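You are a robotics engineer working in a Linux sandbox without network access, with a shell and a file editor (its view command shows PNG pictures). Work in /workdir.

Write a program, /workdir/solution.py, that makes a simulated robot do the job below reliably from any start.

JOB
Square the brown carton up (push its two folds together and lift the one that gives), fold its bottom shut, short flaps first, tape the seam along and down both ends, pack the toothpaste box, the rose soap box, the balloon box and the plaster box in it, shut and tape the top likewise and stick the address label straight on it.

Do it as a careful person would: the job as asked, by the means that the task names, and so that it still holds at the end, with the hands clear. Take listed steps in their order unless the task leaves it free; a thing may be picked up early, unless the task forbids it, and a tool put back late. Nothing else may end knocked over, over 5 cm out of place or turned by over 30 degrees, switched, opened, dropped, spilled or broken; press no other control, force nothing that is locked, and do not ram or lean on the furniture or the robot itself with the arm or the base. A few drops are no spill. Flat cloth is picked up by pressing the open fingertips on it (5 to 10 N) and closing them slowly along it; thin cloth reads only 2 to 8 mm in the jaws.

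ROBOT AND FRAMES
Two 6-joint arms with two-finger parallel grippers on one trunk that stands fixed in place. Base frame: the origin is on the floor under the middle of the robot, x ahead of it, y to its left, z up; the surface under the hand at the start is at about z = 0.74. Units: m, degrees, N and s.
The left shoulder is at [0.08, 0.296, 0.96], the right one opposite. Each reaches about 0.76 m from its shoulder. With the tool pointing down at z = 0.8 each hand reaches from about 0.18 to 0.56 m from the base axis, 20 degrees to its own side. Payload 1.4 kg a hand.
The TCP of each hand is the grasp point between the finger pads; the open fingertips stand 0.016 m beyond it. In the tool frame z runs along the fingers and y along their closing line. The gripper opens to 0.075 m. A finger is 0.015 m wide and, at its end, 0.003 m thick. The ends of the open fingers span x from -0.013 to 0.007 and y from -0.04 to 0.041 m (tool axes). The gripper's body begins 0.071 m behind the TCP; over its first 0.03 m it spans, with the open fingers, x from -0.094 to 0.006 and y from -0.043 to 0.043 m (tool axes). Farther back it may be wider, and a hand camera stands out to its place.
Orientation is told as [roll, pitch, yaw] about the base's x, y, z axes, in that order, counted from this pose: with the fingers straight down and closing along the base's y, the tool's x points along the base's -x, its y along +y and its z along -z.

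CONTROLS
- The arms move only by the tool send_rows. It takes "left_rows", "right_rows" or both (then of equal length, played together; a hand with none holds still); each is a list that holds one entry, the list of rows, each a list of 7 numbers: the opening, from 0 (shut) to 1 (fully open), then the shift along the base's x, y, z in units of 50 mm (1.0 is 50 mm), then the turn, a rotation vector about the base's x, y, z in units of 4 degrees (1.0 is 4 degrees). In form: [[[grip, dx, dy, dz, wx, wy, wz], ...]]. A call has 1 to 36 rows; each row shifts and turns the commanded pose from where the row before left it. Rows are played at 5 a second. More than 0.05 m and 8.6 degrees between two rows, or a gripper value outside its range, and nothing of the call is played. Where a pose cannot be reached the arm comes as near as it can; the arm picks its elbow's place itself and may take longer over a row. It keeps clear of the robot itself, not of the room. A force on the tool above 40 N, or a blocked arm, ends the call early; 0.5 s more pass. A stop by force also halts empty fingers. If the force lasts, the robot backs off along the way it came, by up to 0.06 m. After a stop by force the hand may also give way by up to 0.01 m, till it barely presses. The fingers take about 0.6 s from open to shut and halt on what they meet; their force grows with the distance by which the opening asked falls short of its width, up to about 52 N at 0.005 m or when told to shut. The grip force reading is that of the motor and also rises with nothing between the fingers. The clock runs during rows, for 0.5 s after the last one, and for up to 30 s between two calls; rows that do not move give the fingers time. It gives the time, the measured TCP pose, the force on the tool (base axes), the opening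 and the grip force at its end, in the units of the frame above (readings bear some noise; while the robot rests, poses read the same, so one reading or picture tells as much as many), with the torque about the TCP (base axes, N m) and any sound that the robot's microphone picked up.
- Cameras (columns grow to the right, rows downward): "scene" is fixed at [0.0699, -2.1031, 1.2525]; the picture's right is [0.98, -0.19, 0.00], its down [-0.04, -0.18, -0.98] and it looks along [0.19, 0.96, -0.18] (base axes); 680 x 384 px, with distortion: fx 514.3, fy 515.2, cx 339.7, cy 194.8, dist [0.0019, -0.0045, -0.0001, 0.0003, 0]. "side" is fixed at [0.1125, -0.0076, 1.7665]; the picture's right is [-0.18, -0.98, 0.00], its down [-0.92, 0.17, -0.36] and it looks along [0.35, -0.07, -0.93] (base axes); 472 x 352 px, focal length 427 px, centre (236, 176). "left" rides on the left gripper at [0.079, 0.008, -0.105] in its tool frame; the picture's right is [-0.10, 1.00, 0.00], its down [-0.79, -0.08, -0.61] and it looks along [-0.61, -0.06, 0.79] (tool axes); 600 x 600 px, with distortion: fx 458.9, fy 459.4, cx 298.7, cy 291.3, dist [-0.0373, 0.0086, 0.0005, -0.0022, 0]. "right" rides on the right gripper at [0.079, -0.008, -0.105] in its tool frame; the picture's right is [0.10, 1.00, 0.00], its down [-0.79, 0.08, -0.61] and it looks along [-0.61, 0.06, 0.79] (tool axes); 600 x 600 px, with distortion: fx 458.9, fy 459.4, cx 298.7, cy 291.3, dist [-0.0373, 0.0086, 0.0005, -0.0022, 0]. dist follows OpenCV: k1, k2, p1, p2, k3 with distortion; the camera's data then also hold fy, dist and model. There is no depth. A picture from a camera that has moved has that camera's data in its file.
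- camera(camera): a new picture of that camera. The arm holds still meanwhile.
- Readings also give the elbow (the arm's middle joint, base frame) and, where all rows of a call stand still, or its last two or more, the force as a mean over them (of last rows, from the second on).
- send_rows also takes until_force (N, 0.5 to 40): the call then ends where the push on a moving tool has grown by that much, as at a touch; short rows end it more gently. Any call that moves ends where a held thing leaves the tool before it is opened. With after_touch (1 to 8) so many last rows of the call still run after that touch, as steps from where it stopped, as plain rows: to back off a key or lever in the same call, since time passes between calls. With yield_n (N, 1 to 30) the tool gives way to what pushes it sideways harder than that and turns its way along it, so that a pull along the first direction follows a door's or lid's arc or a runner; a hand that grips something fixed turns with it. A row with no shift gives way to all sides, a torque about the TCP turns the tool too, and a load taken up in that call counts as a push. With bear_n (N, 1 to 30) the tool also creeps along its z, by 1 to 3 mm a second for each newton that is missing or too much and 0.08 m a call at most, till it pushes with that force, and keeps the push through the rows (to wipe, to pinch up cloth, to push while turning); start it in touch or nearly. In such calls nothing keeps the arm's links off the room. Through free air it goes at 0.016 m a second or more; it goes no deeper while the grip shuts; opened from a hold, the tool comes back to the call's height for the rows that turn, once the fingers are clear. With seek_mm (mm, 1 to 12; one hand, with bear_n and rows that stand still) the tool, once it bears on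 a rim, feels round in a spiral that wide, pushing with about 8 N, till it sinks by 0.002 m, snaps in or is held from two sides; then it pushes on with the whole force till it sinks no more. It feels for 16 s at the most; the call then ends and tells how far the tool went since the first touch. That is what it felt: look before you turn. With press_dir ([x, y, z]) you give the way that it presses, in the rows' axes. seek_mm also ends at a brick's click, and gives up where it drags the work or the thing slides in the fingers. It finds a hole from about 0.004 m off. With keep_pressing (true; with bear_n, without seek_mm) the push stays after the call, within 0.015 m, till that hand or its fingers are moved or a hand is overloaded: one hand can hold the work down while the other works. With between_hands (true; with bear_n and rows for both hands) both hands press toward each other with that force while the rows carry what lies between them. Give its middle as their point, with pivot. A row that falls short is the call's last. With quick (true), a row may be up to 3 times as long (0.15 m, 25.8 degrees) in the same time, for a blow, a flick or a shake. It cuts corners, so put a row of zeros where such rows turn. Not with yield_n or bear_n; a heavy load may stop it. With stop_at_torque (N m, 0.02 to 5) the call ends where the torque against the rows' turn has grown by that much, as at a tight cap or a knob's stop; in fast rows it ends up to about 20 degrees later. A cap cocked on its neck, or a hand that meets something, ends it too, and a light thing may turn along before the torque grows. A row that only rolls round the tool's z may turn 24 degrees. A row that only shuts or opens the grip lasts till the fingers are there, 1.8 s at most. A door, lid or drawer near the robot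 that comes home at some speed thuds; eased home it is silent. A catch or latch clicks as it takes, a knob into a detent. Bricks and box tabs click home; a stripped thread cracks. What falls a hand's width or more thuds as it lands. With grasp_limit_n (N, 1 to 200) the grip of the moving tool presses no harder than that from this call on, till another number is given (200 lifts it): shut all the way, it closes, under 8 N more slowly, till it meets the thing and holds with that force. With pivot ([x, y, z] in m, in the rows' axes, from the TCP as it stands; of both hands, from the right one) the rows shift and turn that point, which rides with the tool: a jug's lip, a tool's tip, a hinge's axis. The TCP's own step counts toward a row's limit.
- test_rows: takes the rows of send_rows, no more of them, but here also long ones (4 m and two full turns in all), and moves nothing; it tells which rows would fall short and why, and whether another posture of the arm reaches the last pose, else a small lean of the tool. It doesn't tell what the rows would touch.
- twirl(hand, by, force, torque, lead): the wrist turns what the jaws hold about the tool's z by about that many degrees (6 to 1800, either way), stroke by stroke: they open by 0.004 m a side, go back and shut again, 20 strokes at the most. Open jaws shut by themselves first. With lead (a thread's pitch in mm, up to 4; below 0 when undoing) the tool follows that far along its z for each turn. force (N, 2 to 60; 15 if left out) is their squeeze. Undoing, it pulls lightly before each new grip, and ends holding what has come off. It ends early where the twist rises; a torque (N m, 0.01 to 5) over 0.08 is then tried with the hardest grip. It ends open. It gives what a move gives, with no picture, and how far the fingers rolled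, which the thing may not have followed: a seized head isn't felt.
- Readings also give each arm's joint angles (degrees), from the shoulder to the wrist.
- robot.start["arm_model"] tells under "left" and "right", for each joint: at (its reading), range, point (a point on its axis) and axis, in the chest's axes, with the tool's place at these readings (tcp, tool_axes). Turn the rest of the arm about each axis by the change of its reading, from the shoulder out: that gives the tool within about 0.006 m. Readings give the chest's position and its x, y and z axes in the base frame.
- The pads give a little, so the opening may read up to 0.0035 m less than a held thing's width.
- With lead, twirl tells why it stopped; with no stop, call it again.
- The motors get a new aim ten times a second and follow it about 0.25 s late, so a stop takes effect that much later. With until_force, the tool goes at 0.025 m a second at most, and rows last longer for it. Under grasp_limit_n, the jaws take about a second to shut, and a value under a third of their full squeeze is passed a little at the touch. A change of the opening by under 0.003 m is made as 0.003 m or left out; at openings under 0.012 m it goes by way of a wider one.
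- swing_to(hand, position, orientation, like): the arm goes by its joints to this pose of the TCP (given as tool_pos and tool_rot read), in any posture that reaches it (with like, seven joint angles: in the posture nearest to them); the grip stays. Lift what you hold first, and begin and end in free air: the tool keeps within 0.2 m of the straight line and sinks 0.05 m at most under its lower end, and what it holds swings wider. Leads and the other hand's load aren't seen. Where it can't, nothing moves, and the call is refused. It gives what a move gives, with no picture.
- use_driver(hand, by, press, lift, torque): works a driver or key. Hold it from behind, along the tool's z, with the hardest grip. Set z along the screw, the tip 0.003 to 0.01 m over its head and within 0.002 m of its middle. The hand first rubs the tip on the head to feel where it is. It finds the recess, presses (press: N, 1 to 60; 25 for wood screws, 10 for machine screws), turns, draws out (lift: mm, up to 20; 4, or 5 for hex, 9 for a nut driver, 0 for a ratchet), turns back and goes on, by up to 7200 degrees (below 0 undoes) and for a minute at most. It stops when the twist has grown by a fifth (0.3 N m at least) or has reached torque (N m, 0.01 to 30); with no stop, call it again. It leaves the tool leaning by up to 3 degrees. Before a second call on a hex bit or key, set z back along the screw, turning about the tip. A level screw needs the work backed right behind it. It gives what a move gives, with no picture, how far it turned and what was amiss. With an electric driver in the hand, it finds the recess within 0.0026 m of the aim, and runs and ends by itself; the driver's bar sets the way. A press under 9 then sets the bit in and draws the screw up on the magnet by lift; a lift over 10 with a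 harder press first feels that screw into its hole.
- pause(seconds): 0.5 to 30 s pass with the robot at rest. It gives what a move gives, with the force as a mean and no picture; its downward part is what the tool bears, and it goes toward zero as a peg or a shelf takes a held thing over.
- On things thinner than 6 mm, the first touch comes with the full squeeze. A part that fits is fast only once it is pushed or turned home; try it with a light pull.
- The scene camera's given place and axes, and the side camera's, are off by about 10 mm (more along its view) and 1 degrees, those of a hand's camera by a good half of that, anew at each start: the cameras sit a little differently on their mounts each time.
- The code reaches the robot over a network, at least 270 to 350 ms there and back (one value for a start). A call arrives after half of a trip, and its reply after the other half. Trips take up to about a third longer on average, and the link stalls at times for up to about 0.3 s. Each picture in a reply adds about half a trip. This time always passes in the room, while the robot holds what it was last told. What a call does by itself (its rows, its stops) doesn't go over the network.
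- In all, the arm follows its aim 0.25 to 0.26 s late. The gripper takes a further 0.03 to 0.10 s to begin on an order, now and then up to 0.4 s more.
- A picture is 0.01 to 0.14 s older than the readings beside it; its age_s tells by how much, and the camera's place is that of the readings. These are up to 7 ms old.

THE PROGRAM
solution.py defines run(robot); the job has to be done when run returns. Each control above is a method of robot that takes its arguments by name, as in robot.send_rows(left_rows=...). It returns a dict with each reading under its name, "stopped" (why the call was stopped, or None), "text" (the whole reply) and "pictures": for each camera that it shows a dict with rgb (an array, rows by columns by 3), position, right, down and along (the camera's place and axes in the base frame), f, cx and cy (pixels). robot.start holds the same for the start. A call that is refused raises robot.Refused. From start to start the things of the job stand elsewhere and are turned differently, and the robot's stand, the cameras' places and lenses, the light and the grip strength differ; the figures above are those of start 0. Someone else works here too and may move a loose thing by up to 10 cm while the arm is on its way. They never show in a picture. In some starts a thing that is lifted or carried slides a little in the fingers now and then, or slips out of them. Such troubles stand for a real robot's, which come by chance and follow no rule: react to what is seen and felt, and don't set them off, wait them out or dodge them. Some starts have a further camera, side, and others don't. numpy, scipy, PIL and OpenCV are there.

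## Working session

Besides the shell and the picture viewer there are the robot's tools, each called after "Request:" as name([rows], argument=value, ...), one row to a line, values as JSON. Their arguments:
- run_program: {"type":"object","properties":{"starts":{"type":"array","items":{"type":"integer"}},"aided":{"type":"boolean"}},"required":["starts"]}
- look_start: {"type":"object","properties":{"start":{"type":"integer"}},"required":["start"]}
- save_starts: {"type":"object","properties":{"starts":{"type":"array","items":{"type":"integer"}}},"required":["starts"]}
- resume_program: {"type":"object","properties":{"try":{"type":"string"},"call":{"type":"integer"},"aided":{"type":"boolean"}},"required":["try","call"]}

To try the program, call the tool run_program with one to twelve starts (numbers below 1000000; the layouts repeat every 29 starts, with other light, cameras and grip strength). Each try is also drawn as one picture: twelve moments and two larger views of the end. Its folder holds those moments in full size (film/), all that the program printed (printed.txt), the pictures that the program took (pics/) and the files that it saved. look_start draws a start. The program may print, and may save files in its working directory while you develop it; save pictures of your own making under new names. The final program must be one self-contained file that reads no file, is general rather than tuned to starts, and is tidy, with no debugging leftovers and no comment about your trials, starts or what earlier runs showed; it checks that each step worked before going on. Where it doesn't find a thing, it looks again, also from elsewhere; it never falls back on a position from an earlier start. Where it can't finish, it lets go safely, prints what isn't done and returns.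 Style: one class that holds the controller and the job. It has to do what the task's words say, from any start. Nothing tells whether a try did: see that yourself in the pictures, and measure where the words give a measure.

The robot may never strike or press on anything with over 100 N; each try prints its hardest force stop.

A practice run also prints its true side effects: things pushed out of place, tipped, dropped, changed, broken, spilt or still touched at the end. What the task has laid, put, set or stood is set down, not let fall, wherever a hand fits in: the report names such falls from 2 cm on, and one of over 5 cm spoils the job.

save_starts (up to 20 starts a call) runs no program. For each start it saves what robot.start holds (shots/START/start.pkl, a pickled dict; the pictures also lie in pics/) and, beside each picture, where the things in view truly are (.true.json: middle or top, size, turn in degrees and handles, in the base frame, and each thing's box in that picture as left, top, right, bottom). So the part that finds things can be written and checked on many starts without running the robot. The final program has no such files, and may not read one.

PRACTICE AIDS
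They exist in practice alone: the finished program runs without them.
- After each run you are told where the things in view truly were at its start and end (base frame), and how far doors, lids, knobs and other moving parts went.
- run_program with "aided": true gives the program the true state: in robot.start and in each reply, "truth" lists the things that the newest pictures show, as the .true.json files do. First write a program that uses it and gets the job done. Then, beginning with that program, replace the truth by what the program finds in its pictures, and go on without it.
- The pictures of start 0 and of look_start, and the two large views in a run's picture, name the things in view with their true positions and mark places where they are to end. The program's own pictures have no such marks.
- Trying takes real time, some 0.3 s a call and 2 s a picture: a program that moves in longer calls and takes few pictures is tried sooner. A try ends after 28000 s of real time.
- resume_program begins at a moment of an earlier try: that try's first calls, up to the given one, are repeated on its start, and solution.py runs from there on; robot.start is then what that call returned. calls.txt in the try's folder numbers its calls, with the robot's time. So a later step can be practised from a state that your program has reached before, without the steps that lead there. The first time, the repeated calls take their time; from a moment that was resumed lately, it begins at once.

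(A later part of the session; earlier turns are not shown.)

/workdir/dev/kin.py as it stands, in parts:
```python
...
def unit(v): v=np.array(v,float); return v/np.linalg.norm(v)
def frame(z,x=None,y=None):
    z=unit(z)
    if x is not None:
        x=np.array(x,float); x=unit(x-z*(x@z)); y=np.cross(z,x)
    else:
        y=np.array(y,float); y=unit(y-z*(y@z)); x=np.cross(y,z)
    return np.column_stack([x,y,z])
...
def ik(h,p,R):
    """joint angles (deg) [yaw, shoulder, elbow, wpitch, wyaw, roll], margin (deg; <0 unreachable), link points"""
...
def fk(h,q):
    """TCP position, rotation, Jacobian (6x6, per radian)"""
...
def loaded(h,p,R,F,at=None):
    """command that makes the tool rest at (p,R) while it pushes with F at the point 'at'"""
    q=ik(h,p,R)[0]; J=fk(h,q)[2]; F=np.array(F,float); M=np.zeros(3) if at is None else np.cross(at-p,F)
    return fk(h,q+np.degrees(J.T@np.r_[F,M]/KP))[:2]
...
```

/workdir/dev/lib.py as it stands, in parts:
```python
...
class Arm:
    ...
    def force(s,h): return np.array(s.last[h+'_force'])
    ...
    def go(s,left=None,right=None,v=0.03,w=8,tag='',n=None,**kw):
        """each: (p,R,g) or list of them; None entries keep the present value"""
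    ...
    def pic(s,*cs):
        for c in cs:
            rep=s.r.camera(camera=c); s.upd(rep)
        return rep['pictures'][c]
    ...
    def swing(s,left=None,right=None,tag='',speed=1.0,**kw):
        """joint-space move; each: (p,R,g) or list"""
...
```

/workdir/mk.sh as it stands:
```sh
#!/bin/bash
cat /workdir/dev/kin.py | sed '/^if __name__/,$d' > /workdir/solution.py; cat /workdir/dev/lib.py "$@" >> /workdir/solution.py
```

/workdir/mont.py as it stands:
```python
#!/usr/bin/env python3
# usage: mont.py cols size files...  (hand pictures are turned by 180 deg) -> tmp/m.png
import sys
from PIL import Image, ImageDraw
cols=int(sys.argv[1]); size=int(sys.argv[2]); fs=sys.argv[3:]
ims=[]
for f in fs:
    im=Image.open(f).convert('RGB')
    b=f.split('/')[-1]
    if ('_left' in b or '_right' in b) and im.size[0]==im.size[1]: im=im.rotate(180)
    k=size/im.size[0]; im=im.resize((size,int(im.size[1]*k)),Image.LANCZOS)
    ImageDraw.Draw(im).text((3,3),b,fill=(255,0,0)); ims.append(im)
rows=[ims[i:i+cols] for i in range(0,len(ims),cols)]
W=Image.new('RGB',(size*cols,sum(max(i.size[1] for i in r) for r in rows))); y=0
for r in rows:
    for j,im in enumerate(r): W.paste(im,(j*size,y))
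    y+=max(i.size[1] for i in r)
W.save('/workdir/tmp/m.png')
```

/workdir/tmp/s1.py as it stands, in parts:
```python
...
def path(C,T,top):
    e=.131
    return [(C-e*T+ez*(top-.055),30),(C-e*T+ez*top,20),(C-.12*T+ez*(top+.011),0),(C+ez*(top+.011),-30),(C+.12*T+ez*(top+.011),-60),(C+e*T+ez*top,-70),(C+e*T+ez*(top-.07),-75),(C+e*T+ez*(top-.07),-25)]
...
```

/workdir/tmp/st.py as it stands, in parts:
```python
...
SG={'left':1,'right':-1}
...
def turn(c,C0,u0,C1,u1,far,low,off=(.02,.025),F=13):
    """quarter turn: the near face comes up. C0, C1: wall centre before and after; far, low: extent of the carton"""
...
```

```bash
cd /workdir
cat > tmp/s5.py <<'E'
import sys; sys.path.insert(0,'dev')
from kin import *
ez=np.array([0,0,1.])
def hv(a): a=np.radians(a); return np.array([np.cos(a),np.sin(a),0])
def pose(E,yaw,ph,th,psi,sx,L,d=.06,s=0):
    u=hv(yaw); f=np.cross(u,ez); r=np.radians
    a=f*np.cos(r(ph))-ez*np.sin(r(ph)); n=ez*np.cos(r(ph))+f*np.sin(r(ph)); e=f*np.cos(r(th))-ez*np.sin(r(th))
    z=e*np.cos(r(psi))+u*np.sin(r(psi))
    return E-L*a+.172*n-d*e+s*u, frame(z,y=sx*np.cross(e,u))
for L in (.186,.104):
  for xc,yc in ((.45,-.05),(.5,-.05),(.45,-.12),(.45,.02)):
    for yaw1 in (90,125):
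      best=[]
      for th0 in (10,20):
       for psi in range(-30,61,15):
        for sx in (1,-1):
          E0=np.array([xc+L-.051,yc,.74]); E1=np.array([.42,-.08,.74])-.088*np.cross(hv(yaw1),ez); ms=[]
          for ph in range(0,91,10):
            k=np.clip((ph-5)/45,0,1); ms.append(ik('right',*pose(E0+(E1-E0)*k,90+(yaw1-90)*k,ph,min(80,max(th0,ph+20)),psi,sx,L))[1])
          best.append((round(min(ms)),th0,psi,sx,np.round(ms).astype(int).tolist()))
      print(L,xc,yc,yaw1,max(best))
E
python3 tmp/s5.py
```

```text
0.186 0.45 -0.05 90 (17, 20, 30, -1, [17, 29, 40, 52, 47, 35, 23, 23, 24, 25])
0.186 0.45 -0.05 125 (3, 20, -15, -1, [18, 30, 43, 42, 31, 20, 6, 6, 4, 3])
0.186 0.5 -0.05 90 (23, 20, 30, -1, [24, 34, 44, 55, 47, 35, 23, 23, 24, 25])
0.186 0.5 -0.05 125 (3, 20, -15, -1, [22, 33, 45, 45, 32, 20, 6, 6, 4, 3])
0.186 0.45 -0.12 90 (11, 20, 15, -1, [13, 28, 43, 50, 36, 24, 12, 11, 11, 12])
0.186 0.45 -0.12 125 (3, 20, -15, -1, [21, 33, 45, 44, 31, 20, 6, 6, 4, 3])
0.186 0.45 0.02 90 (24, 20, 45, -1, [24, 31, 38, 47, 55, 46, 34, 34, 35, 36])
0.186 0.45 0.02 125 (3, 20, -15, -1, [18, 28, 41, 40, 30, 20, 6, 6, 4, 3])
0.104 0.45 -0.05 90 (26, 20, 15, -1, [27, 38, 48, 58, 49, 38, 26, 27, 29, 32])
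0.104 0.45 -0.05 125 (19, 20, 0, -1, [28, 42, 46, 48, 39, 31, 19, 20, 22, 24])
0.104 0.5 -0.05 90 (26, 20, 15, -1, [33, 43, 52, 61, 49, 38, 26, 27, 29, 32])
0.104 0.5 -0.05 125 (20, 20, -15, -1, [22, 33, 46, 53, 44, 34, 20, 21, 22, 24])
0.104 0.45 -0.12 90 (13, 20, 15, -1, [13, 27, 40, 53, 49, 38, 26, 27, 29, 32])
0.104 0.45 -0.12 125 (20, 20, -15, -1, [21, 33, 46, 52, 44, 34, 20, 21, 22, 24])
0.104 0.45 0.02 90 (32, 20, 30, -1, [32, 39, 45, 52, 60, 49, 37, 38, 40, 44])
0.104 0.45 0.02 125 (19, 20, 0, -1, [25, 39, 55, 51, 41, 31, 19, 20, 22, 24])
```

```bash
cd /workdir; cat > dev/st2.py <<'E'
def brief(c,*keys):
    o=[]
    for n,t in c.truth.items():
        if n in c.fresh and any(k in n for k in keys):
            m=''.join(w[0] for w in n.split()[2:]) if 'carton' in n else n.split()[-2]
            o.append(f"{m}:{t['now']:.0f}" if 'now' in t else f"{m or 'C'}:{t.get('centre',t.get('top'))}y{t.get('yaw'):.0f}t{t.get('tilt')}")
    return ' '.join(o)
def tipup(c,E0,yaw0,E1,yaw1,L,psi=30,th0=20,grip=15):
    def pose(E,yaw,ph,th,d=.06,lift=0):
        u=hv(yaw); f=np.cross(u,ez); r=np.radians
        a=f*np.cos(r(ph))-ez*np.sin(r(ph)); n=ez*np.cos(r(ph))+f*np.sin(r(ph)); e=f*np.cos(r(th))-ez*np.sin(r(th))
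        z=e*np.cos(r(psi))+u*np.sin(r(psi))
        return E-L*a+.174*n-d*e+lift*ez, frame(z,y=-np.cross(e,u))
    p,R=pose(E0,yaw0,0,th0); p0=pose(E0,yaw0,0,0)[0]
    c.swing(right=[(p0-.07*R[:,2]+.08*ez,R,1)]); c.go(right=[(p0-.06*R[:,2],R,1),(p0,R,1)],v=.015)
    c.go(right=(p0,R,0),n=5,grasp_limit_n=grip); c.pic('side'); print('pinch',c.last['right_gripper_width'],brief(c,'flap','wall'))
    def at(ph):
        k=np.clip((ph-5)/45,0,1); return (*pose(E0+(E1-E0)*k,yaw0+(yaw1-yaw0)*k,ph,min(85,max(th0,ph+20))),0)
    for a in ((5,10,20,30),(40,50),(60,70),(80,90)):
        c.go(right=[at(ph) for ph in a],v=.015,w=5); c.pic('side'); print(a[-1],np.round(c.force('right')),c.truth['brown carton right wall']['axis'],brief(c,'flap','right wall'))
    p,R,_=at(90); c.go(right=(p,R,.5),n=3); c.go(right=(p+.08*ez,R,.5)); c.pic('side'); print(brief(c,'carton'))
E
cat > dev/e12.py <<'E'
def run(robot):
    c=Arm(robot); c.quiet=True
    c.pic('side'); a,b=[np.array(c.truth['brown carton %s wall'%h]['centre']) for h in SG]
    C=(a+b)/2; u=unit((a-b)*[1,1,0]); f=np.cross(u,ez); C[2]=.74; yaw=np.degrees(np.arctan2(u[1],u[0]))
    tipup(c,C+.135*f,yaw,np.array([.42-.088,-.05,.74]),90,.186)
E
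./mk.sh dev/st.py dev/st2.py dev/e12.py
```

```text
(no output)
```

Request:
resume_program(try="015_start3", call=30, aided=true)

```text
start 3: the program ran to its end; ended at 83 s after 16 calls; force stops 0; side effects: none; picture: runs/027_start3/film.png
truly, at the start (base frame, m): toothpaste box middle [0.31, 0.191, 0.756], turned 104.0 degrees; brown carton inside top [0.405, -0.005, 0.828], turned -90.0 degrees; rose soap box middle [0.419, 0.245, 0.755], turned 168.0 degrees; balloon box middle [0.351, 0.367, 0.758], turned 138.0 degrees; plaster box middle [0.335, -0.37, 0.753], turned -93.0 degrees; address label middle [0.535, 0.24, 0.815], turned -90.0 degrees; blue tape gun middle [0.484, -0.441, 0.769], turned 10.0 degrees; brown carton right bottom flap middle [0.36, -0.21, 0.745], turned to -0.0 degrees (shut 90.0, open 0.0); brown carton back bottom flap middle [0.356, -0.175, 0.752], turned to 0.0 degrees (shut 90.0, open 0.0); brown carton right wall middle [0.45, -0.21, 0.745], turned to 2.0 degrees (shut 90.0, open 0.0); brown carton back wall middle [0.45, -0.175, 0.752], turned to 178.0 degrees (shut 90.0, open 0.0); brown carton right top flap middle [0.54, -0.21, 0.745], turned to -0.0 degrees (shut 90.0, open 0.0); brown carton back top flap middle [0.544, -0.175, 0.752], turned to 0.0 degrees (shut 90.0, open 0.0)
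truly, at the end (base frame, m): brown carton middle [0.45, -0.112, 0.742], turned -91.0 degrees; toothpaste box middle [0.31, 0.191, 0.756], turned 104.0 degrees; rose soap box middle [0.419, 0.245, 0.755], turned 168.0 degrees; balloon box middle [0.351, 0.367, 0.758], turned 138.0 degrees; plaster box middle [0.335, -0.37, 0.753], turned -93.0 degrees; address label middle [0.535, 0.24, 0.815], turned -90.0 degrees; brown carton back wall middle [0.45, -0.117, 0.915], turned to 91.8 degrees (shut 90.0, open 0.0); brown carton left wall middle [0.453, 0.007, 0.829], turned to 88.2 degrees (shut 90.0, open 0.0); brown carton back bottom flap middle [0.356, -0.115, 0.915], turned to 0.0 degrees (shut 90.0, open 0.0); brown carton left bottom flap middle [0.363, 0.009, 0.829], turned to 0.1 degrees (shut 90.0, open 0.0); brown carton back top flap middle [0.544, -0.12, 0.915], turned to 0.0 degrees (shut 90.0, open 0.0); label feeder middle [0.561, 0.24, 0.777], turned -90.0 degrees; brown carton left top flap middle [0.543, 0.005, 0.829], turned to -0.0 degrees (shut 90.0, open 0.0); brown carton right wall middle [0.447, -0.237, 0.829], turned to 88.2 degrees (shut 90.0, open 0.0); brown carton right bottom flap middle [0.357, -0.235, 0.828], turned to 0.0 degrees (shut 90.0, open 0.0); brown carton right top flap middle [0.537, -0.239, 0.828], turned to 0.0 degrees (shut 90.0, open 0.0)
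truly, parts that move: brown carton right bottom flap turns from 90 (shut) to 0 (open) degrees: -0 at the start, -0 to -0 on the way, 0 at the end; brown carton back bottom flap turns from 90 (shut) to 0 (open) degrees: 0 at the start, 0 to 0 on the way, 0 at the end; brown carton right wall turns from 90 (shut) to 0 (open) degrees: 2 at the start, 2 to 88.2 on the way, 88.2 at the end; brown carton back wall turns from 90 (shut) to 0 (open) degrees: 178 at the start, 91.8 to 178 on the way, 91.8 at the end; brown carton right top flap turns from 90 (shut) to 0 (open) degrees: -0 at the start, -0 to -0 on the way, 0 at the end; brown carton back top flap turns from 90 (shut) to 0 (open) degrees: 0 at the start, 0 to 0 on the way, 0 at the end; brown carton left wall turns from 90 (shut) to 0 (open) degrees: 88.2 at the start, 88.2 to 88.2 on the way, 88.2 at the end; brown carton left bottom flap turns from 90 (shut) to 0 (open) degrees: 0.1 at the start, 0.1 to 0.1 on the way, 0.1 at the end
  !! unreachable  right [ 0.288 -0.142  0.946] [-73. -10. 117.] [ 59. -38. 176. -28. 117. -71.]
   >> right hand out of reach, approached as far as the arm can: row 6 (row 6: joint 3 at its end (1 is at the shoulder); short by 0.014 m and 0.0 degrees)
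pinch 0.0002 lw:88 rw:88 lbf:0 rbf:0 bw:92 ltf:-0 bbf:0 btf:0 fbf:0
30 [-0. -0. -1.] [-1.0, 0.02, 0.0] rw:88 lbf:0 rbf:0 ltf:-0 bbf:0 btf:0 fbf:0
50 [-0. -1. -1.] [-1.0, 0.02, 0.0] lbf:0 rbf:0 ltf:-0 bbf:0 btf:0 fbf:0 ftf:0
70 [ 0. -1.  0.] [-1.0, 0.02, 0.0] rw:88 lbf:0 rbf:0 ltf:-0 bbf:0 btf:0 fbf:0
90 [-3. -1. -1.] [-1.0, 0.02, 0.0] rw:88 lbf:0 rbf:0 rtf:0 ltf:-0 bbf:0 btf:0
  !! unreachable  right [ 0.501 -0.05   1.012] [ -6. -30.  93.] [ 26.  56.  14.  92.  65. -62.]
   >> right hand out of reach, approached as far as the arm can: row 2 (row 2: joint 4 at its end (1 is at the shoulder); short by 0.009 m and 0.0 degrees)
C:[0.45, -0.112, 0.742]y-91t0 lw:88 rw:88 lbf:0 rbf:0 bw:92 rtf:0 ltf:-0 bbf:0 btf:0
```

```bash
cd /workdir/runs/027_start3; cat calls.txt | tail -17 | tr '\n' ';'; ../../mont.py 3 420 film/0[1-6]*.png
```

```text
30 53.5 s camera;31 53.9 s camera;32 58.6 s send_rows;33 60.6 s send_rows;34 66.8 s send_rows;35 67.2 s camera;36 70.6 s send_rows;37 71.0 s camera;38 73.2 s send_rows;39 73.5 s camera;40 76.1 s send_rows;41 76.5 s camera;42 78.7 s send_rows;43 79.0 s camera;44 80.8 s send_rows;45 82.0 s send_rows;46 82.3 s camera;
```

View /workdir/tmp/m.png

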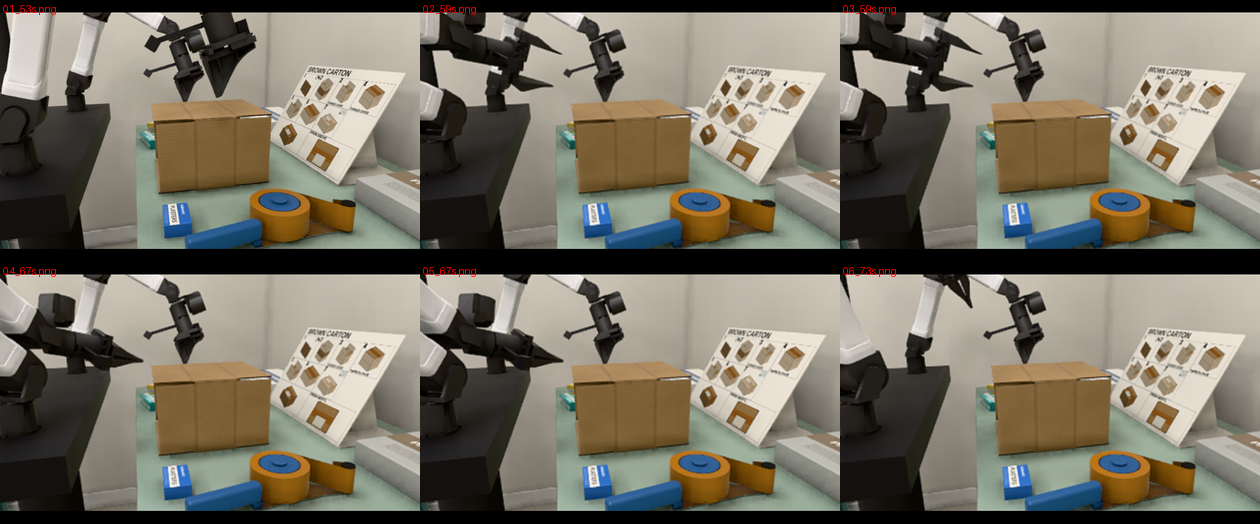

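```bash
cd /workdir; mkdir -p src; cat > src/p0.py <<'E'
"""Erects, packs, tapes and labels a carton with two arms.

Poses are 4 x 4 matrices in the base frame; lengths are in metres and angles in degrees.
"""
import itertools

import cv2
import numpy as np
from scipy.optimize import least_squares
from scipy.spatial.transform import Rotation

X, Y, Z = np.eye(3)
HANDS = {'left': 1, 'right': -1}
TABLE = 0.74
TIP = 0.016
JOINT_RANGE = np.array([[-148, 173], [-88, 118], [2, 175], [-88, 88], [2, 178], [-118, 118]], float)
JOINT_STIFFNESS = np.array([300, 400, 400, 14, 12, 11.0])


def cos(a):
    return np.cos(np.radians(a))


def sin(a):
    return np.sin(np.radians(a))


def unit(v):
    return np.asarray(v, float) / np.linalg.norm(v)


def level(a):
    """The level unit vector with bearing a."""
    return np.array([cos(a), sin(a), 0.0])


def bearing(v):
    return np.degrees(np.arctan2(v[1], v[0]))


def wrap(a, period=360):
    return (a + period / 2) % period - period / 2


def pose(p=(0, 0, 0), R=np.eye(3)):
    T = np.eye(4)
    T[:3, :3], T[:3, 3] = R, p
    return T


def turn(axis, a, about=(0, 0, 0)):
    """The rotation by a about an axis through a point."""
    R = Rotation.from_rotvec(unit(axis) * a, degrees=True).as_matrix()
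    return pose(about - R @ np.asarray(about, float), R)


def aimed(p, z, x=None, y=None):
    """The pose at p with this z axis and its x or y axis as near as may be to the one given."""
    z = unit(z)
    x = unit(np.cross(y, z) if x is None else x - z * (x @ z))
    return pose(p, np.column_stack([x, np.cross(z, x), z]))


def apply(T, points):
    return np.asarray(points, float) @ T[:3, :3].T + T[:3, 3]


def step(A, B):
    """Shift and rotation vector that lead from pose A to pose B."""
    return B[:3, 3] - A[:3, 3], Rotation.from_matrix(B[:3, :3] @ A[:3, :3].T).as_rotvec(degrees=True)


def blend(A, B, k):
    shift, spin = step(A, B)
    return pose(A[:3, 3] + k * shift, Rotation.from_rotvec(k * spin, degrees=True).as_matrix() @ A[:3, :3])


inverse = np.linalg.inv


class Failed(Exception):
    """A step of the job could not be done."""


E
cat > src/p1.py <<'E'
class Packer:
    def __init__(self, robot):
        self.robot = robot
        self.reading = robot.start
        self.aim = {h: self.tool(h) for h in HANDS}
        self.opening = {h: min(1.0, self.width(h) / 0.075) for h in HANDS}

    # ---------------------------------------------------------------- kinematics

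    @staticmethod
    def joints(h, T):
        """Joint angles for a tool pose, and their least margin to the limits (negative: out of reach)."""
        side = HANDS[h]
        x, z = T[:3, 0], T[:3, 2]
        wrist = T[:3, 3] - 0.1664 * z - 0.044 * x - (0.06, 0.3 * side, 0.96)
        out = unit(wrist * (1, 1, 0))
        across = np.array([-out[1], out[0], 0])
        pitch = wrap(np.degrees(np.arctan2(z @ out, z[2])) - 90) + 90
        r, up = wrist @ out - 0.02 - 0.074 * sin(pitch), wrist[2] - 0.074 * cos(pitch)
        bend = np.degrees(np.arccos(np.clip((r * r + up * up - 0.264 ** 2 - 0.2522 ** 2) / (2 * 0.264 * 0.2522), -1, 1)))
        shoulder = np.degrees(np.arctan2(r, up) - np.arctan2(0.2522 * sin(bend), 0.264 + 0.2522 * cos(bend)))
        elbow = bend + 13.76
        x0 = cos(pitch) * out - sin(pitch) * Z
        q = np.array([-side * bearing(out), shoulder, elbow, pitch - shoulder - elbow,
                      90 + side * np.degrees(np.arcsin(np.clip(z @ across, -1, 1))),
                      -side * np.degrees(np.arctan2(np.linalg.det([z, x0, x]), x @ x0))])
        stretch = bend - 12 - 1000 * max(0, np.hypot(r, up) - 0.5162)
        return q, min((q - JOINT_RANGE[:, 0]).min(), (JOINT_RANGE[:, 1] - q).min(), stretch)

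    @staticmethod
    def chain(h, q):
        """Tool pose, points on the six joint axes and those axes, for joint angles q."""
        side = HANDS[h]
        out = level(-side * q[0])
        across = np.array([-out[1], out[0], 0])
        link = lambda a: sin(a) * out + cos(a) * Z
        base = np.array([0.06, 0.3 * side, 0.96])
        shoulder = base + 0.02 * out
        elbow = shoulder + 0.264 * link(q[1])
        forearm = elbow + 0.2522 * link(q[1] + q[2] - 13.76)
        ahead, x0 = link(q[1] + q[2] + q[3]), link(q[1] + q[2] + q[3] + 90)
        wrist = forearm + 0.074 * ahead
        z = sin(q[4]) * ahead - side * cos(q[4]) * across
        x = cos(q[5]) * x0 - side * sin(q[5]) * np.cross(z, x0)
        return (aimed(wrist + 0.1664 * z + 0.044 * x, z, x=x),
                np.array([base, shoulder, elbow, forearm, wrist, wrist]),
                np.array([-side * Z, across, across, across, -side * x0, -side * z]))

    def margin(self, h, *poses):
        return min(self.joints(h, T)[1] for T in poses)

    def within_reach(self, h, T):
        """T, or the nearest pose that the arm can take; the place counts for more than the orientation."""
        q, margin = self.joints(h, T)
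        if margin >= 1.5:
            return T
        low, high = JOINT_RANGE[:, 0] + 1.5, JOINT_RANGE[:, 1] - 1.5
        low[2] = 27.5

        def miss(angles):
            shift, spin = step(self.chain(h, angles)[0], T)
            return np.r_[1500 * shift, spin]
        start = np.clip(q, low + 0.1, high - 0.1)
        return self.chain(h, least_squares(miss, start, bounds=(low, high), max_nfev=25).x)[0]

    def pushing(self, h, T, force, at=None):
        """The command under which the soft arm rests at T while it pushes with this force."""
        T = self.within_reach(h, T)
        q = self.joints(h, T)[0]
        _, points, axes = self.chain(h, q)
        at = apply(T, TIP * Z) if at is None else at
        torques = np.cross(axes, at - points) @ force
        return self.chain(h, q + np.degrees(torques / JOINT_STIFFNESS))[0]

    # ---------------------------------------------------------------- motion

    def tool(self, h):
        R = Rotation.from_euler('xyz', self.reading[h + '_tool_rot'], degrees=True).as_matrix()
        return pose(self.reading[h + '_tool_pos'], R @ np.diag([-1, 1, -1]))

    def fingertip(self, h):
        return apply(self.tool(h), TIP * Z)

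    def force(self, h):
        return np.array(self.reading[h + '_force'])

    def width(self, h):
        return self.reading[h + '_gripper_width']

    def play(self, paths, **options):
        """Sends lists of (pose, opening), one list a hand. Returns whether they were played to their end."""
        for first in range(0, len(next(iter(paths.values()))), 36):
            rows, aims = {}, {}
            for h, path in paths.items():
                aim, rows[h + '_rows'] = self.aim[h], [[]]
                for T, opening in path[first:first + 36]:
                    shift, spin = step(aim, self.within_reach(h, T))
                    k = min(1, 0.049 / max(np.linalg.norm(shift), 1e-9), 8.5 / max(np.linalg.norm(spin), 1e-9))
                    rows[h + '_rows'][0].append([float(v) for v in (opening, *(k * shift / 0.05), *(k * spin / 4))])
                    aim = pose(aim[:3, 3] + k * shift, Rotation.from_rotvec(k * spin, degrees=True).as_matrix() @ aim[:3, :3])
                aims[h] = aim, opening
            self.reading = self.robot.send_rows(**rows, **options)
            for h, (aim, opening) in aims.items():
                lost = self.reading['stopped'] or h + ' hand out of reach' in self.reading['text']
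                self.aim[h], self.opening[h] = self.tool(h) if lost else aim, opening
            if self.reading['stopped']:
                return False
        return True

    def legs(self, goals):
        """The goals of the hands (a pose, a (pose, opening) or a list of such), leg by leg."""
        goals = {h: g if isinstance(g, list) else [g] for h, g in goals.items() if g is not None}
        now = {h: (self.aim[h], self.opening[h]) for h in goals}
        for i in range(max(map(len, goals.values()))):
            leg = {}
            for h, way in goals.items():
                goal = way[min(i, len(way) - 1)]
                T, opening = goal if isinstance(goal, tuple) else (goal, now[h][1])
                leg[h], now[h] = (now[h][0], T, opening), (T, opening)
            yield leg

    def move(self, left=None, right=None, speed=0.03, spin=7, **options):
        """Moves along straight lines, by at most `speed` and `spin` a row."""
        paths = {}
        for leg in self.legs({'left': left, 'right': right}):
            n = int(np.ceil(max(max(np.linalg.norm(d) / limit for d, limit in zip(step(A, B), (speed, spin)))
                                for A, B, _ in leg.values()) - 1e-6)) or 1
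            for h, (A, B, opening) in leg.items():
                paths.setdefault(h, []).extend((blend(A, B, i / n), opening) for i in range(1, n + 1))
        return self.play(paths, **options)

    def swing(self, left=None, right=None, pace=1.0):
        """Moves through free air with the joints turning evenly."""
        paths = {}
        for leg in self.legs({'left': left, 'right': right}):
            ends = {h: [self.joints(h, self.within_reach(h, T))[0] for T in (A, B)] for h, (A, B, _) in leg.items()}
            between = lambda h, k: self.chain(h, ends[h][0] + k * (ends[h][1] - ends[h][0]))[0]
            n = max(np.linalg.norm(d) / limit for h in leg for k in np.arange(0, 1, 0.1)
                    for d, limit in zip(step(between(h, k), between(h, k + 0.1)), (0.004, 0.8)))
            n = int(np.ceil(n / pace)) or 1
            for h in leg:
                paths.setdefault(h, []).extend((between(h, i / n), leg[h][2]) for i in range(1, n + 1))
        done = self.play(paths)
        for h in paths:
            self.aim[h] = self.tool(h)
        return done

    def set_jaws(self, h, opening, **options):
        self.play({h: [(self.aim[h], opening)] * 2}, **options)

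E
cat > src/dev.py <<'E'

import re, pickle
def rp(T): return np.round(Rotation.from_matrix(T[:3,:3]@np.diag([-1,1,-1])).as_euler('xyz',degrees=True)).astype(int)
def mm(v): return np.round(np.array(v)*1000).astype(int)
class Dev(Packer):
    def __init__(s,robot):
        s.truth={}; s.fresh=[]; s.note(robot.start); s.ncall=0
        super().__init__(robot)
    def note(s,rep):
        if rep.get('truth') is not None:
            for t in rep['truth']: s.truth[t['name']]=t
            s.fresh=[t['name'] for t in rep['truth']]
    def play(s,paths,**kw):
        for h,P in paths.items():
            m,T=min(((s.joints(h,T)[1],T) for T,_ in P),key=lambda a:a[0])
            if m<-2: print(f"  !! {s.reading['clock']:.0f}s reach {h} {m:.0f}",mm(T[:3,3]),np.round(s.joints(h,T)[0]).astype(int))
        ok=super().play(paths,**kw); rep=s.reading; s.note(rep)
        if rep['stopped'] and 'as much as was asked' not in rep['stopped']: print(f"   STOP {rep['clock']:.0f}s",rep['stopped'][:110])
        for l in rep['text'].split('\n'):
            if l and not re.match(r"(stops so|clock|left_|right_|chest|left joints|right joints|stopped)",l): print(f"   >> {rep['clock']:.0f}s",l[:200])
        return ok
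    def pic(s,*cs):
        for c in cs: rep=s.robot.camera(camera=c); s.note(rep)
        return rep['pictures'][c]
    def brief(s,*keys):
        o=[]
        for n in sorted(s.fresh):
            t=s.truth[n]
            if any(k in n for k in keys):
                m=''.join(w[0] for w in n.split()[2:]) if 'carton' in n else n.split()[-2]
                o.append(f"{m}:{t['now']:.0f}" if 'now' in t else f"{m or 'C'}:{mm(t.get('centre',t.get('top')))}y{t.get('yaw'):.0f}t{t.get('tilt')}")
        return ' '.join(o)
    def at(s,h): return f"{h[0]} tip{mm(s.fingertip(h))} F{np.round(s.force(h)).astype(int)} w{s.width(h)*1000:.0f}"
    def walls(s):
        s.pic('side'); a,b=[np.array(s.truth['brown carton %s wall'%h]['centre']) for h in HANDS]
        return (a+b)/2,unit((a-b)*[1,1,0])
E
cat > dev/e12.py <<'E'
def tipup(c,E0,yaw0,E1,yaw1,L,psi=30,th0=20,grip=15):
    def hand(E,yaw,ph,th,d=.06):
        u=level(yaw); f=np.cross(u,Z)
        a=f*cos(ph)-Z*sin(ph); n=Z*cos(ph)+f*sin(ph); e=f*cos(th)-Z*sin(th)
        return aimed(E-L*a+.174*n-d*e,e*cos(psi)+u*sin(psi),y=-np.cross(e,u))
    T=hand(E0,yaw0,0,th0); T[:3,3]=hand(E0,yaw0,0,0)[:3,3]; back=pose(-.05*np.cross(level(yaw0),Z)+.01*Z)@T
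    c.swing(right=(pose(.08*Z)@back,1)); c.move(right=[back,T],speed=.015); print(c.at('right'),mm(T[:3,3]))
    c.set_jaws('right',0,grasp_limit_n=grip); c.pic('side'); print('pinch',c.at('right'),c.brief('flap','wall'))
    def at(ph):
        k=np.clip((ph-5)/45,0,1); return hand(E0+(E1-E0)*k,yaw0+(yaw1-yaw0)*k,ph,min(85,max(th0,ph+20)))
    for a in ((5,10,20,30),(40,50),(60,70),(80,90)):
        c.move(right=[at(ph) for ph in a],speed=.015,spin=5); c.pic('side'); print(a[-1],c.at('right'),c.truth['brown carton right wall']['axis'],c.brief('flap','right wall'))
    c.set_jaws('right',.5); c.move(right=at(90)@pose(-.07*Z)); c.pic('side'); print(c.brief('carton'))
def run(robot):
    c=Dev(robot); C,u=c.walls(); C[2]=.74
    tipup(c,C+.135*np.cross(u,Z),bearing(u),np.array([.42-.088,-.05,.74]),90,.186)
E
cat > mk.sh <<'E'
#!/bin/bash
# ./mk.sh dev/eN.py ... : program parts + dev layer + experiment;  ./mk.sh final : the finished program
cd /workdir
if [ "$1" = final ]; then cat src/p[0-9]*.py src/run.py > solution.py; else cat src/p[0-9]*.py src/dev.py "$@" > solution.py; fi
python3 -m py_compile solution.py
E
./mk.sh dev/e12.py; python3 - <<'E'
import sys; sys.path.insert(0,'/workdir/dev'); sys.path.insert(0,'/workdir')
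import kin, numpy as np, time
from solution import *
rng=np.random.default_rng(0); P=Packer.__new__(Packer); e=0
for i in range(200):
    h=['left','right'][i%2]; q=rng.uniform([-60,-20,40,-80,20,-110],[60,80,160,80,160,110]); p,R,J=kin.fk(h,q); T,pts,ax=P.chain(h,q)
    if kin.ik(h,p,R)[1]<1 or np.abs(kin.ik(h,p,R)[0]-q).max()>1: continue
    F=rng.normal(size=3)*5; a,b=kin.loaded(h,p,R,F,p+.016*R[:,2])
    e=max(e,np.abs(T-pose(p,R)).max(),np.abs(P.joints(h,T)[0]-q).max()/100,np.abs(P.pushing(h,T,F)-pose(a,b)).max() if P.margin(h,T)>1.5 else 0)
print(e); t=time.time(); T=aimed([.55,-.05,1.05],-Z,y=Y); print(P.joints('right',T),step(T,P.within_reach('right',T)),time.time()-t)
E
```

```text
3.531180825744329e-06
(array([ 25.08733907,  59.88488898,  13.76      , 106.35511102,
        90.        ,  25.08733907]), np.float64(-154.30984476304022)) (array([-0.00286748, -0.00129829, -0.00230632]), array([ 17.34051983, -32.57863664,  -3.1691429 ])) 0.01264190673828125
```

Request:
resume_program(try="015_start3", call=30, aided=true)

```text
start 3: the program ran to its end; ended at 83 s after 16 calls; force stops 0; side effects: none; picture: runs/028_start3/film.png
truly, at the start (base frame, m): toothpaste box middle [0.31, 0.191, 0.756], turned 104.0 degrees; brown carton inside top [0.405, -0.005, 0.828], turned -90.0 degrees; rose soap box middle [0.419, 0.245, 0.755], turned 168.0 degrees; balloon box middle [0.351, 0.367, 0.758], turned 138.0 degrees; plaster box middle [0.335, -0.37, 0.753], turned -93.0 degrees; address label middle [0.535, 0.24, 0.815], turned -90.0 degrees; blue tape gun middle [0.484, -0.441, 0.769], turned 10.0 degrees; brown carton right bottom flap middle [0.36, -0.21, 0.745], turned to -0.0 degrees (shut 90.0, open 0.0); brown carton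 back bottom flap middle [0.356, -0.175, 0.752], turned to 0.0 degrees (shut 90.0, open 0.0); brown carton right wall middle [0.45, -0.21, 0.745], turned to 2.0 degrees (shut 90.0, open 0.0); brown carton back wall middle [0.45, -0.175, 0.752], turned to 178.0 degrees (shut 90.0, open 0.0); brown carton right top flap middle [0.54, -0.21, 0.745], turned to -0.0 degrees (shut 90.0, open 0.0); brown carton back top flap middle [0.544, -0.175, 0.752], turned to 0.0 degrees (shut 90.0, open 0.0)
truly, at the end (base frame, m): brown carton middle [0.32, -0.035, 0.876], turned -92.0 degrees; toothpaste box middle [0.31, 0.191, 0.756], turned 104.0 degrees; brown carton inside top [0.406, -0.038, 0.921], turned -92.0 degrees; rose soap box middle [0.419, 0.245, 0.755], turned 168.0 degrees; balloon box middle [0.351, 0.367, 0.758], turned 138.0 degrees; plaster box middle [0.335, -0.37, 0.753], turned -93.0 degrees; address label middle [0.535, 0.24, 0.815], turned -90.0 degrees; brown carton left wall middle [0.411, 0.081, 0.876], turned to 87.7 degrees (shut 90.0, open 0.0); brown carton back bottom flap middle [0.493, -0.048, 0.97], turned to 0.1 degrees (shut 90.0, open 0.0); brown carton left bottom flap middle [0.411, 0.081, 0.966], turned to 0.1 degrees (shut 90.0, open 0.0); brown carton left top flap middle [0.411, 0.081, 0.787], turned to -0.0 degrees (shut 90.0, open 0.0); brown carton right bottom flap middle [0.401, -0.163, 0.966], turned to 0.0 degrees (shut 90.0, open 0.0); brown carton back wall middle [0.493, -0.048, 0.876], turned to 92.3 degrees (shut 90.0, open 0.0); label feeder middle [0.561, 0.24, 0.777], turned -90.0 degrees; brown carton front bottom flap middle [0.32, -0.035, 0.97], turned to 0.3 degrees (shut 90.0, open 0.0); brown carton right wall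 middle [0.402, -0.163, 0.876], turned to 87.7 degrees (shut 90.0, open 0.0)
truly, parts that move: brown carton right bottom flap turns from 90 (shut) to 0 (open) degrees: -0 at the start, -0 to -0 on the way, 0 at the end; brown carton back bottom flap turns from 90 (shut) to 0 (open) degrees: 0 at the start, -9.1 to 10.4 on the way, 0.1 at the end; brown carton right wall turns from 90 (shut) to 0 (open) degrees: 2 at the start, 2 to 88.2 on the way, 87.7 at the end; brown carton back wall turns from 90 (shut) to 0 (open) degrees: 178 at the start, 91.8 to 178 on the way, 92.3 at the end; brown carton right top flap turns from 90 (shut) to 0 (open) degrees: -0 at the start, -0 to -0 on the way, 0 at the end; brown carton back top flap turns from 90 (shut) to 0 (open) degrees: 0 at the start, 0 to 0 on the way, 0 at the end; brown carton left wall turns from 90 (shut) to 0 (open) degrees: 88.2 at the start, 86.6 to 88.2 on the way, 87.7 at the end; brown carton left bottom flap turns from 90 (shut) to 0 (open) degrees: 0.1 at the start, 0.1 to 0.1 on the way, 0.1 at the end
r tip[ 351 -107  909] F[-2 -1  1] w75 [ 339 -112  914]
pinch r tip[ 353 -105  915] F[0 0 1] w6 bbf:-9 btf:0 bw:93 fbf:0 lbf:0 ltf:-0 lw:87 rbf:0 rw:87
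30 r tip[ 344  -74 1022] F[-1  0  0] w3 [-0.8, 0.02, 0.6] bbf:-8 fbf:0 lbf:0 ltf:-0 rbf:0 rw:87
50 r tip[ 328  -44 1037] F[ 0  0 -2] w3 [-0.4, 0.0, 0.92] bbf:-2 fbf:0 lbf:0 ltf:-0 rbf:0 rw:87
70 r tip[ 425  -44 1021] F[-2 -1 -3] w3 [-0.18, 0.01, 0.98] bbf:-2 fbf:0 lbf:0 ltf:-0 rbf:0 rw:87
90 r tip[502 -39 983] F[-4 -2 11] w3 [0.06, 0.0, 1.0] bbf:10 fbf:0 lbf:0 ltf:-0 rbf:0 rw:88
  !! 81s reach right -20 [ 495  -85 1046] [ 22  52  14  98  64 -66]
C:[320 -35 876]y-92t90 bbf:0 bw:92 fbf:0 i:[406 -38 921]y-92tNone lbf:0 ltf:-0 lw:88 rbf:0 rw:88
```

```bash
cd /workdir
tail -3 runs/028_start3/calls.txt
cat > dev/e13.py <<'E'
def shortflap(h,C,u,al,r,lam,mu=18,off=.025):
    out=u*HANDS[h]; f=np.cross(u,Z); d=Z*cos(al)-out*sin(al); n=out*cos(al)+Z*sin(al)
    tip=C+.1215*out+.047*Z+r*d+.005*n+off*f
    return aimed(tip,-Z*cos(lam)-out*sin(lam)+f*np.tan(np.radians(mu)),x=out)@pose(-TIP*Z)
def both(f): return {h:f(h) for h in HANDS}
def run(robot):
    c=Dev(robot); C,u=c.walls()
    S=lambda h,*a: (shortflap(h,C,u,*a),0)
    c.swing(**both(lambda h: (pose(.06*Z)@shortflap(h,C,u,-25,.07,45),0)))
    c.move(**both(lambda h: S(h,-20,.06,45)))
    lam=lambda a: np.interp(a,[0,60,90,135],[45,42,35,25]); r=lambda a: np.interp(a,[0,90],[.06,.05])
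    now=-20
    for top in (45,90,110,125,140):
        c.move(**both(lambda h: [S(h,a,r(a),lam(a)) for a in np.linspace(now,top,6)[1:]]),speed=.012,spin=4); c.pic('side')
        print(top,c.at('left'),c.at('right'),c.brief('bottom flap','right wall','inside'))
        now=max(top-70,-10)
        c.move(**both(lambda h: [S(h,a,r(a),lam(a)) for a in np.linspace(top,now,4)[1:]]),speed=.012,spin=4); c.pic('side')
        print('   back',c.brief('bottom flap','right wall'))
    c.move(**both(lambda h: (pose(.06*Z)@shortflap(h,C,u,-25,.07,45),0))); c.pic('side'); print(c.brief('carton'))
    robot.pause(seconds=20); c.pic('side'); print(c.brief('bottom flap'))
E
./mk.sh dev/e13.py; python3 - <<'E'
from solution import *
P=Packer.__new__(Packer)
for mu in (10,18,25):
  print(mu,[[round(P.margin(h,shortflap(h,np.array([.406,-.04,.876]),level(88),a,r,l,mu))) for a,r,l in ((-25,.13,45),(-20,.06,45),(45,.055,43),(90,.05,35),(140,.05,25))] for h in HANDS])
E
```

```text
44 80.6 s send_rows
45 82.0 s send_rows
46 82.4 s camera
10 [[23, 42, 49, 49, 48], [14, 35, 45, 49, 50]]
18 [[38, 46, 55, 59, 59], [28, 36, 48, 53, 54]]
25 [[40, 46, 54, 58, 59], [30, 37, 48, 53, 52]]
```

Request:
resume_program(try="028_start3", call=46, aided=true)

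```text
start 3: the program ran to its end; ended at 142 s after 27 calls; force stops 0; side effects: none; picture: runs/029_start3/film.png
truly, at the start (base frame, m): toothpaste box middle [0.31, 0.191, 0.756], turned 104.0 degrees; brown carton inside top [0.405, -0.005, 0.828], turned -90.0 degrees; rose soap box middle [0.419, 0.245, 0.755], turned 168.0 degrees; balloon box middle [0.351, 0.367, 0.758], turned 138.0 degrees; plaster box middle [0.335, -0.37, 0.753], turned -93.0 degrees; address label middle [0.535, 0.24, 0.815], turned -90.0 degrees; blue tape gun middle [0.484, -0.441, 0.769], turned 10.0 degrees; brown carton right bottom flap middle [0.36, -0.21, 0.745], turned to -0.0 degrees (shut 90.0, open 0.0); brown carton back bottom flap middle [0.356, -0.175, 0.752], turned to 0.0 degrees (shut 90.0, open 0.0); brown carton right wall middle [0.45, -0.21, 0.745], turned to 2.0 degrees (shut 90.0, open 0.0); brown carton back wall middle [0.45, -0.175, 0.752], turned to 178.0 degrees (shut 90.0, open 0.0); brown carton right top flap middle [0.54, -0.21, 0.745], turned to -0.0 degrees (shut 90.0, open 0.0); brown carton back top flap middle [0.544, -0.175, 0.752], turned to 0.0 degrees (shut 90.0, open 0.0)
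truly, at the end (base frame, m): brown carton middle [0.322, -0.035, 0.876], turned -92.0 degrees; toothpaste box middle [0.31, 0.191, 0.756], turned 104.0 degrees; brown carton inside top [0.409, -0.037, 0.921], turned -92.0 degrees; rose soap box middle [0.419, 0.245, 0.755], turned 168.0 degrees; balloon box middle [0.351, 0.367, 0.758], turned 138.0 degrees; plaster box middle [0.335, -0.37, 0.753], turned -93.0 degrees; address label middle [0.535, 0.24, 0.815], turned -90.0 degrees; brown carton left bottom flap middle [0.409, 0.041, 0.939], turned to 68.8 degrees (shut 90.0, open 0.0); brown carton right bottom flap middle [0.408, -0.125, 0.944], turned to 61.2 degrees (shut 90.0, open 0.0); brown carton left wall middle [0.412, 0.081, 0.876], turned to 87.7 degrees (shut 90.0, open 0.0); brown carton right wall middle [0.405, -0.162, 0.876], turned to 87.7 degrees (shut 90.0, open 0.0); brown carton back bottom flap middle [0.495, -0.046, 0.97], turned to -0.2 degrees (shut 90.0, open 0.0); brown carton front bottom flap middle [0.321, -0.035, 0.97], turned to -1.0 degrees (shut 90.0, open 0.0); brown carton back wall middle [0.495, -0.046, 0.876], turned to 92.3 degrees (shut 90.0, open 0.0); brown carton left top flap middle [0.412, 0.081, 0.787], turned to -0.0 degrees (shut 90.0, open 0.0); brown carton right top flap middle [0.405, -0.162, 0.787], turned to 0.0 degrees (shut 90.0, open 0.0)
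truly, parts that move: brown carton right bottom flap turns from 90 (shut) to 0 (open) degrees: -0 at the start, -0 to 114.7 on the way, 61.2 at the end; brown carton back bottom flap turns from 90 (shut) to 0 (open) degrees: 0 at the start, -9.1 to 10.4 on the way, -0.2 at the end; brown carton right wall turns from 90 (shut) to 0 (open) degrees: 2 at the start, 2 to 88.2 on the way, 87.7 at the end; brown carton back wall turns from 90 (shut) to 0 (open) degrees: 178 at the start, 91.8 to 178 on the way, 92.3 at the end; brown carton right top flap turns from 90 (shut) to 0 (open) degrees: -0 at the start, -0 to -0 on the way, 0 at the end; brown carton back top flap turns from 90 (shut) to 0 (open) degrees: 0 at the start, 0 to 0 on the way, 0 at the end; brown carton left wall turns from 90 (shut) to 0 (open) degrees: 88.2 at the start, 86.6 to 88.2 on the way, 87.7 at the end; brown carton left bottom flap turns from 90 (shut) to 0 (open) degrees: 0.1 at the start, 0.1 to 128.7 on the way, 68.8 at the end
45 l tip[440  53 962] F[0 5 3] w0 r tip[ 431 -138  965] F[ 2 -4  3] w0 bbf:0 fbf:0 i:[407 -38 921]y-92tNone lbf:35 rbf:32 rw:88
   back bbf:0 fbf:0 lbf:15 rbf:13 rw:87
90 l tip[440  26 935] F[-2  2  5] w0 r tip[ 436 -112  938] F[-1 -1  5] w0 bbf:-0 fbf:-1 i:[411 -39 921]y-91tNone lbf:81 rbf:69 rw:88
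   back bbf:-0 fbf:-1 lbf:41 rbf:34 rw:87
110 l tip[440  23 919] F[-1  0  5] w0 r tip[ 435 -107  919] F[-1  0  4] w0 bbf:-0 fbf:-1 i:[411 -39 921]y-91tNone lbf:100 rbf:89 rw:88
   back bbf:-0 fbf:-1 lbf:52 rbf:46 rw:87
125 l tip[441  25 908] F[-1 -1  3] w0 r tip[ 435 -113  907] F[-1  0  4] w0 bbf:-0 fbf:-1 i:[411 -39 921]y-91tNone lbf:113 rbf:102 rw:88
   back bbf:-0 fbf:-1 lbf:60 rbf:53 rw:88
140 l tip[440  32 895] F[ 2 -3  3] w0 r tip[ 436 -119  898] F[-1  2  4] w0 bbf:-0 fbf:-1 i:[410 -38 921]y-91tNone lbf:129 rbf:115 rw:88
   back bbf:-0 fbf:-1 lbf:71 rbf:61 rw:88
C:[322 -35 876]y-92t90 bbf:-0 bw:92 fbf:-1 i:[409 -37 921]y-92tNone lbf:69 ltf:-0 lw:88 rbf:61 rtf:0 rw:88
bbf:-0 fbf:-1 lbf:69 rbf:61
```

```bash
cd /workdir
tail -3 runs/029_start3/calls.txt; ls runs/013_start3/pics | grep png | tr '\n' ' '; echo; ls runs/00[3-4]*/pics | grep png | tr '\n' ' '; cat tmp/g.py
```

```text
71 120.0 s camera
72 140.9 s pause
73 141.2 s camera
000_left.png 000_right.png 000_scene.png 000_side.png 001_side.png 009_side.png 017_side.png 020_right.png 025_side.png 027_side.png 030_left.png 031_side.png 033_left.png 038_left.png 046_left.png 047_side.png 050_left.png 052_left.png 054_left.png 057_left.png 059_left.png 062_left.png 063_side.png 
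000_left.png 000_right.png 000_scene.png 000_side.png 002_left.png 004_left.png 007_left.png 009_left.png 012_left.png 014_left.png 016_left.png 020_right.png 022_right.png 025_right.png 027_right.png 031_right.png 032_scene.png 033_side.png 000_left.png 000_right.png 000_scene.png 000_side.png 001_side.png 004_right.png 007_right.png 009_right.png 012_right.png 014_right.png 017_right.png 019_left.png 020_side.png 021_scene.png 023_left.png 024_side.png 027_left.png 028_side.png import sys; sys.path.insert(0,'dev')
from cam import *
R='runs/004_start5/pics/'
ims=[]
for f,y in (('019_left.png',-0.154),('023_left.png',-0.154+0.0),('027_left.png',-0.155-0.044)):
    c=load(R+f); c['rgb']=(255*(c['rgb']/255.)**0.55).astype(np.uint8)
    ims.append(ortho(c,[0.42,y,0.979],[-1,0,0],[0,0,-1],(-0.15,0.12),(-0.30,0.04),0.00045))
Image.fromarray(np.hstack(ims)).save('tmp/m.png')
```

```bash
cd /workdir; ./mont.py 3 500 runs/004_start5/pics/0{04,07,09}_right.png runs/013_start3/pics/0{30,46,59}_left.png
```

```text
(no output)
```

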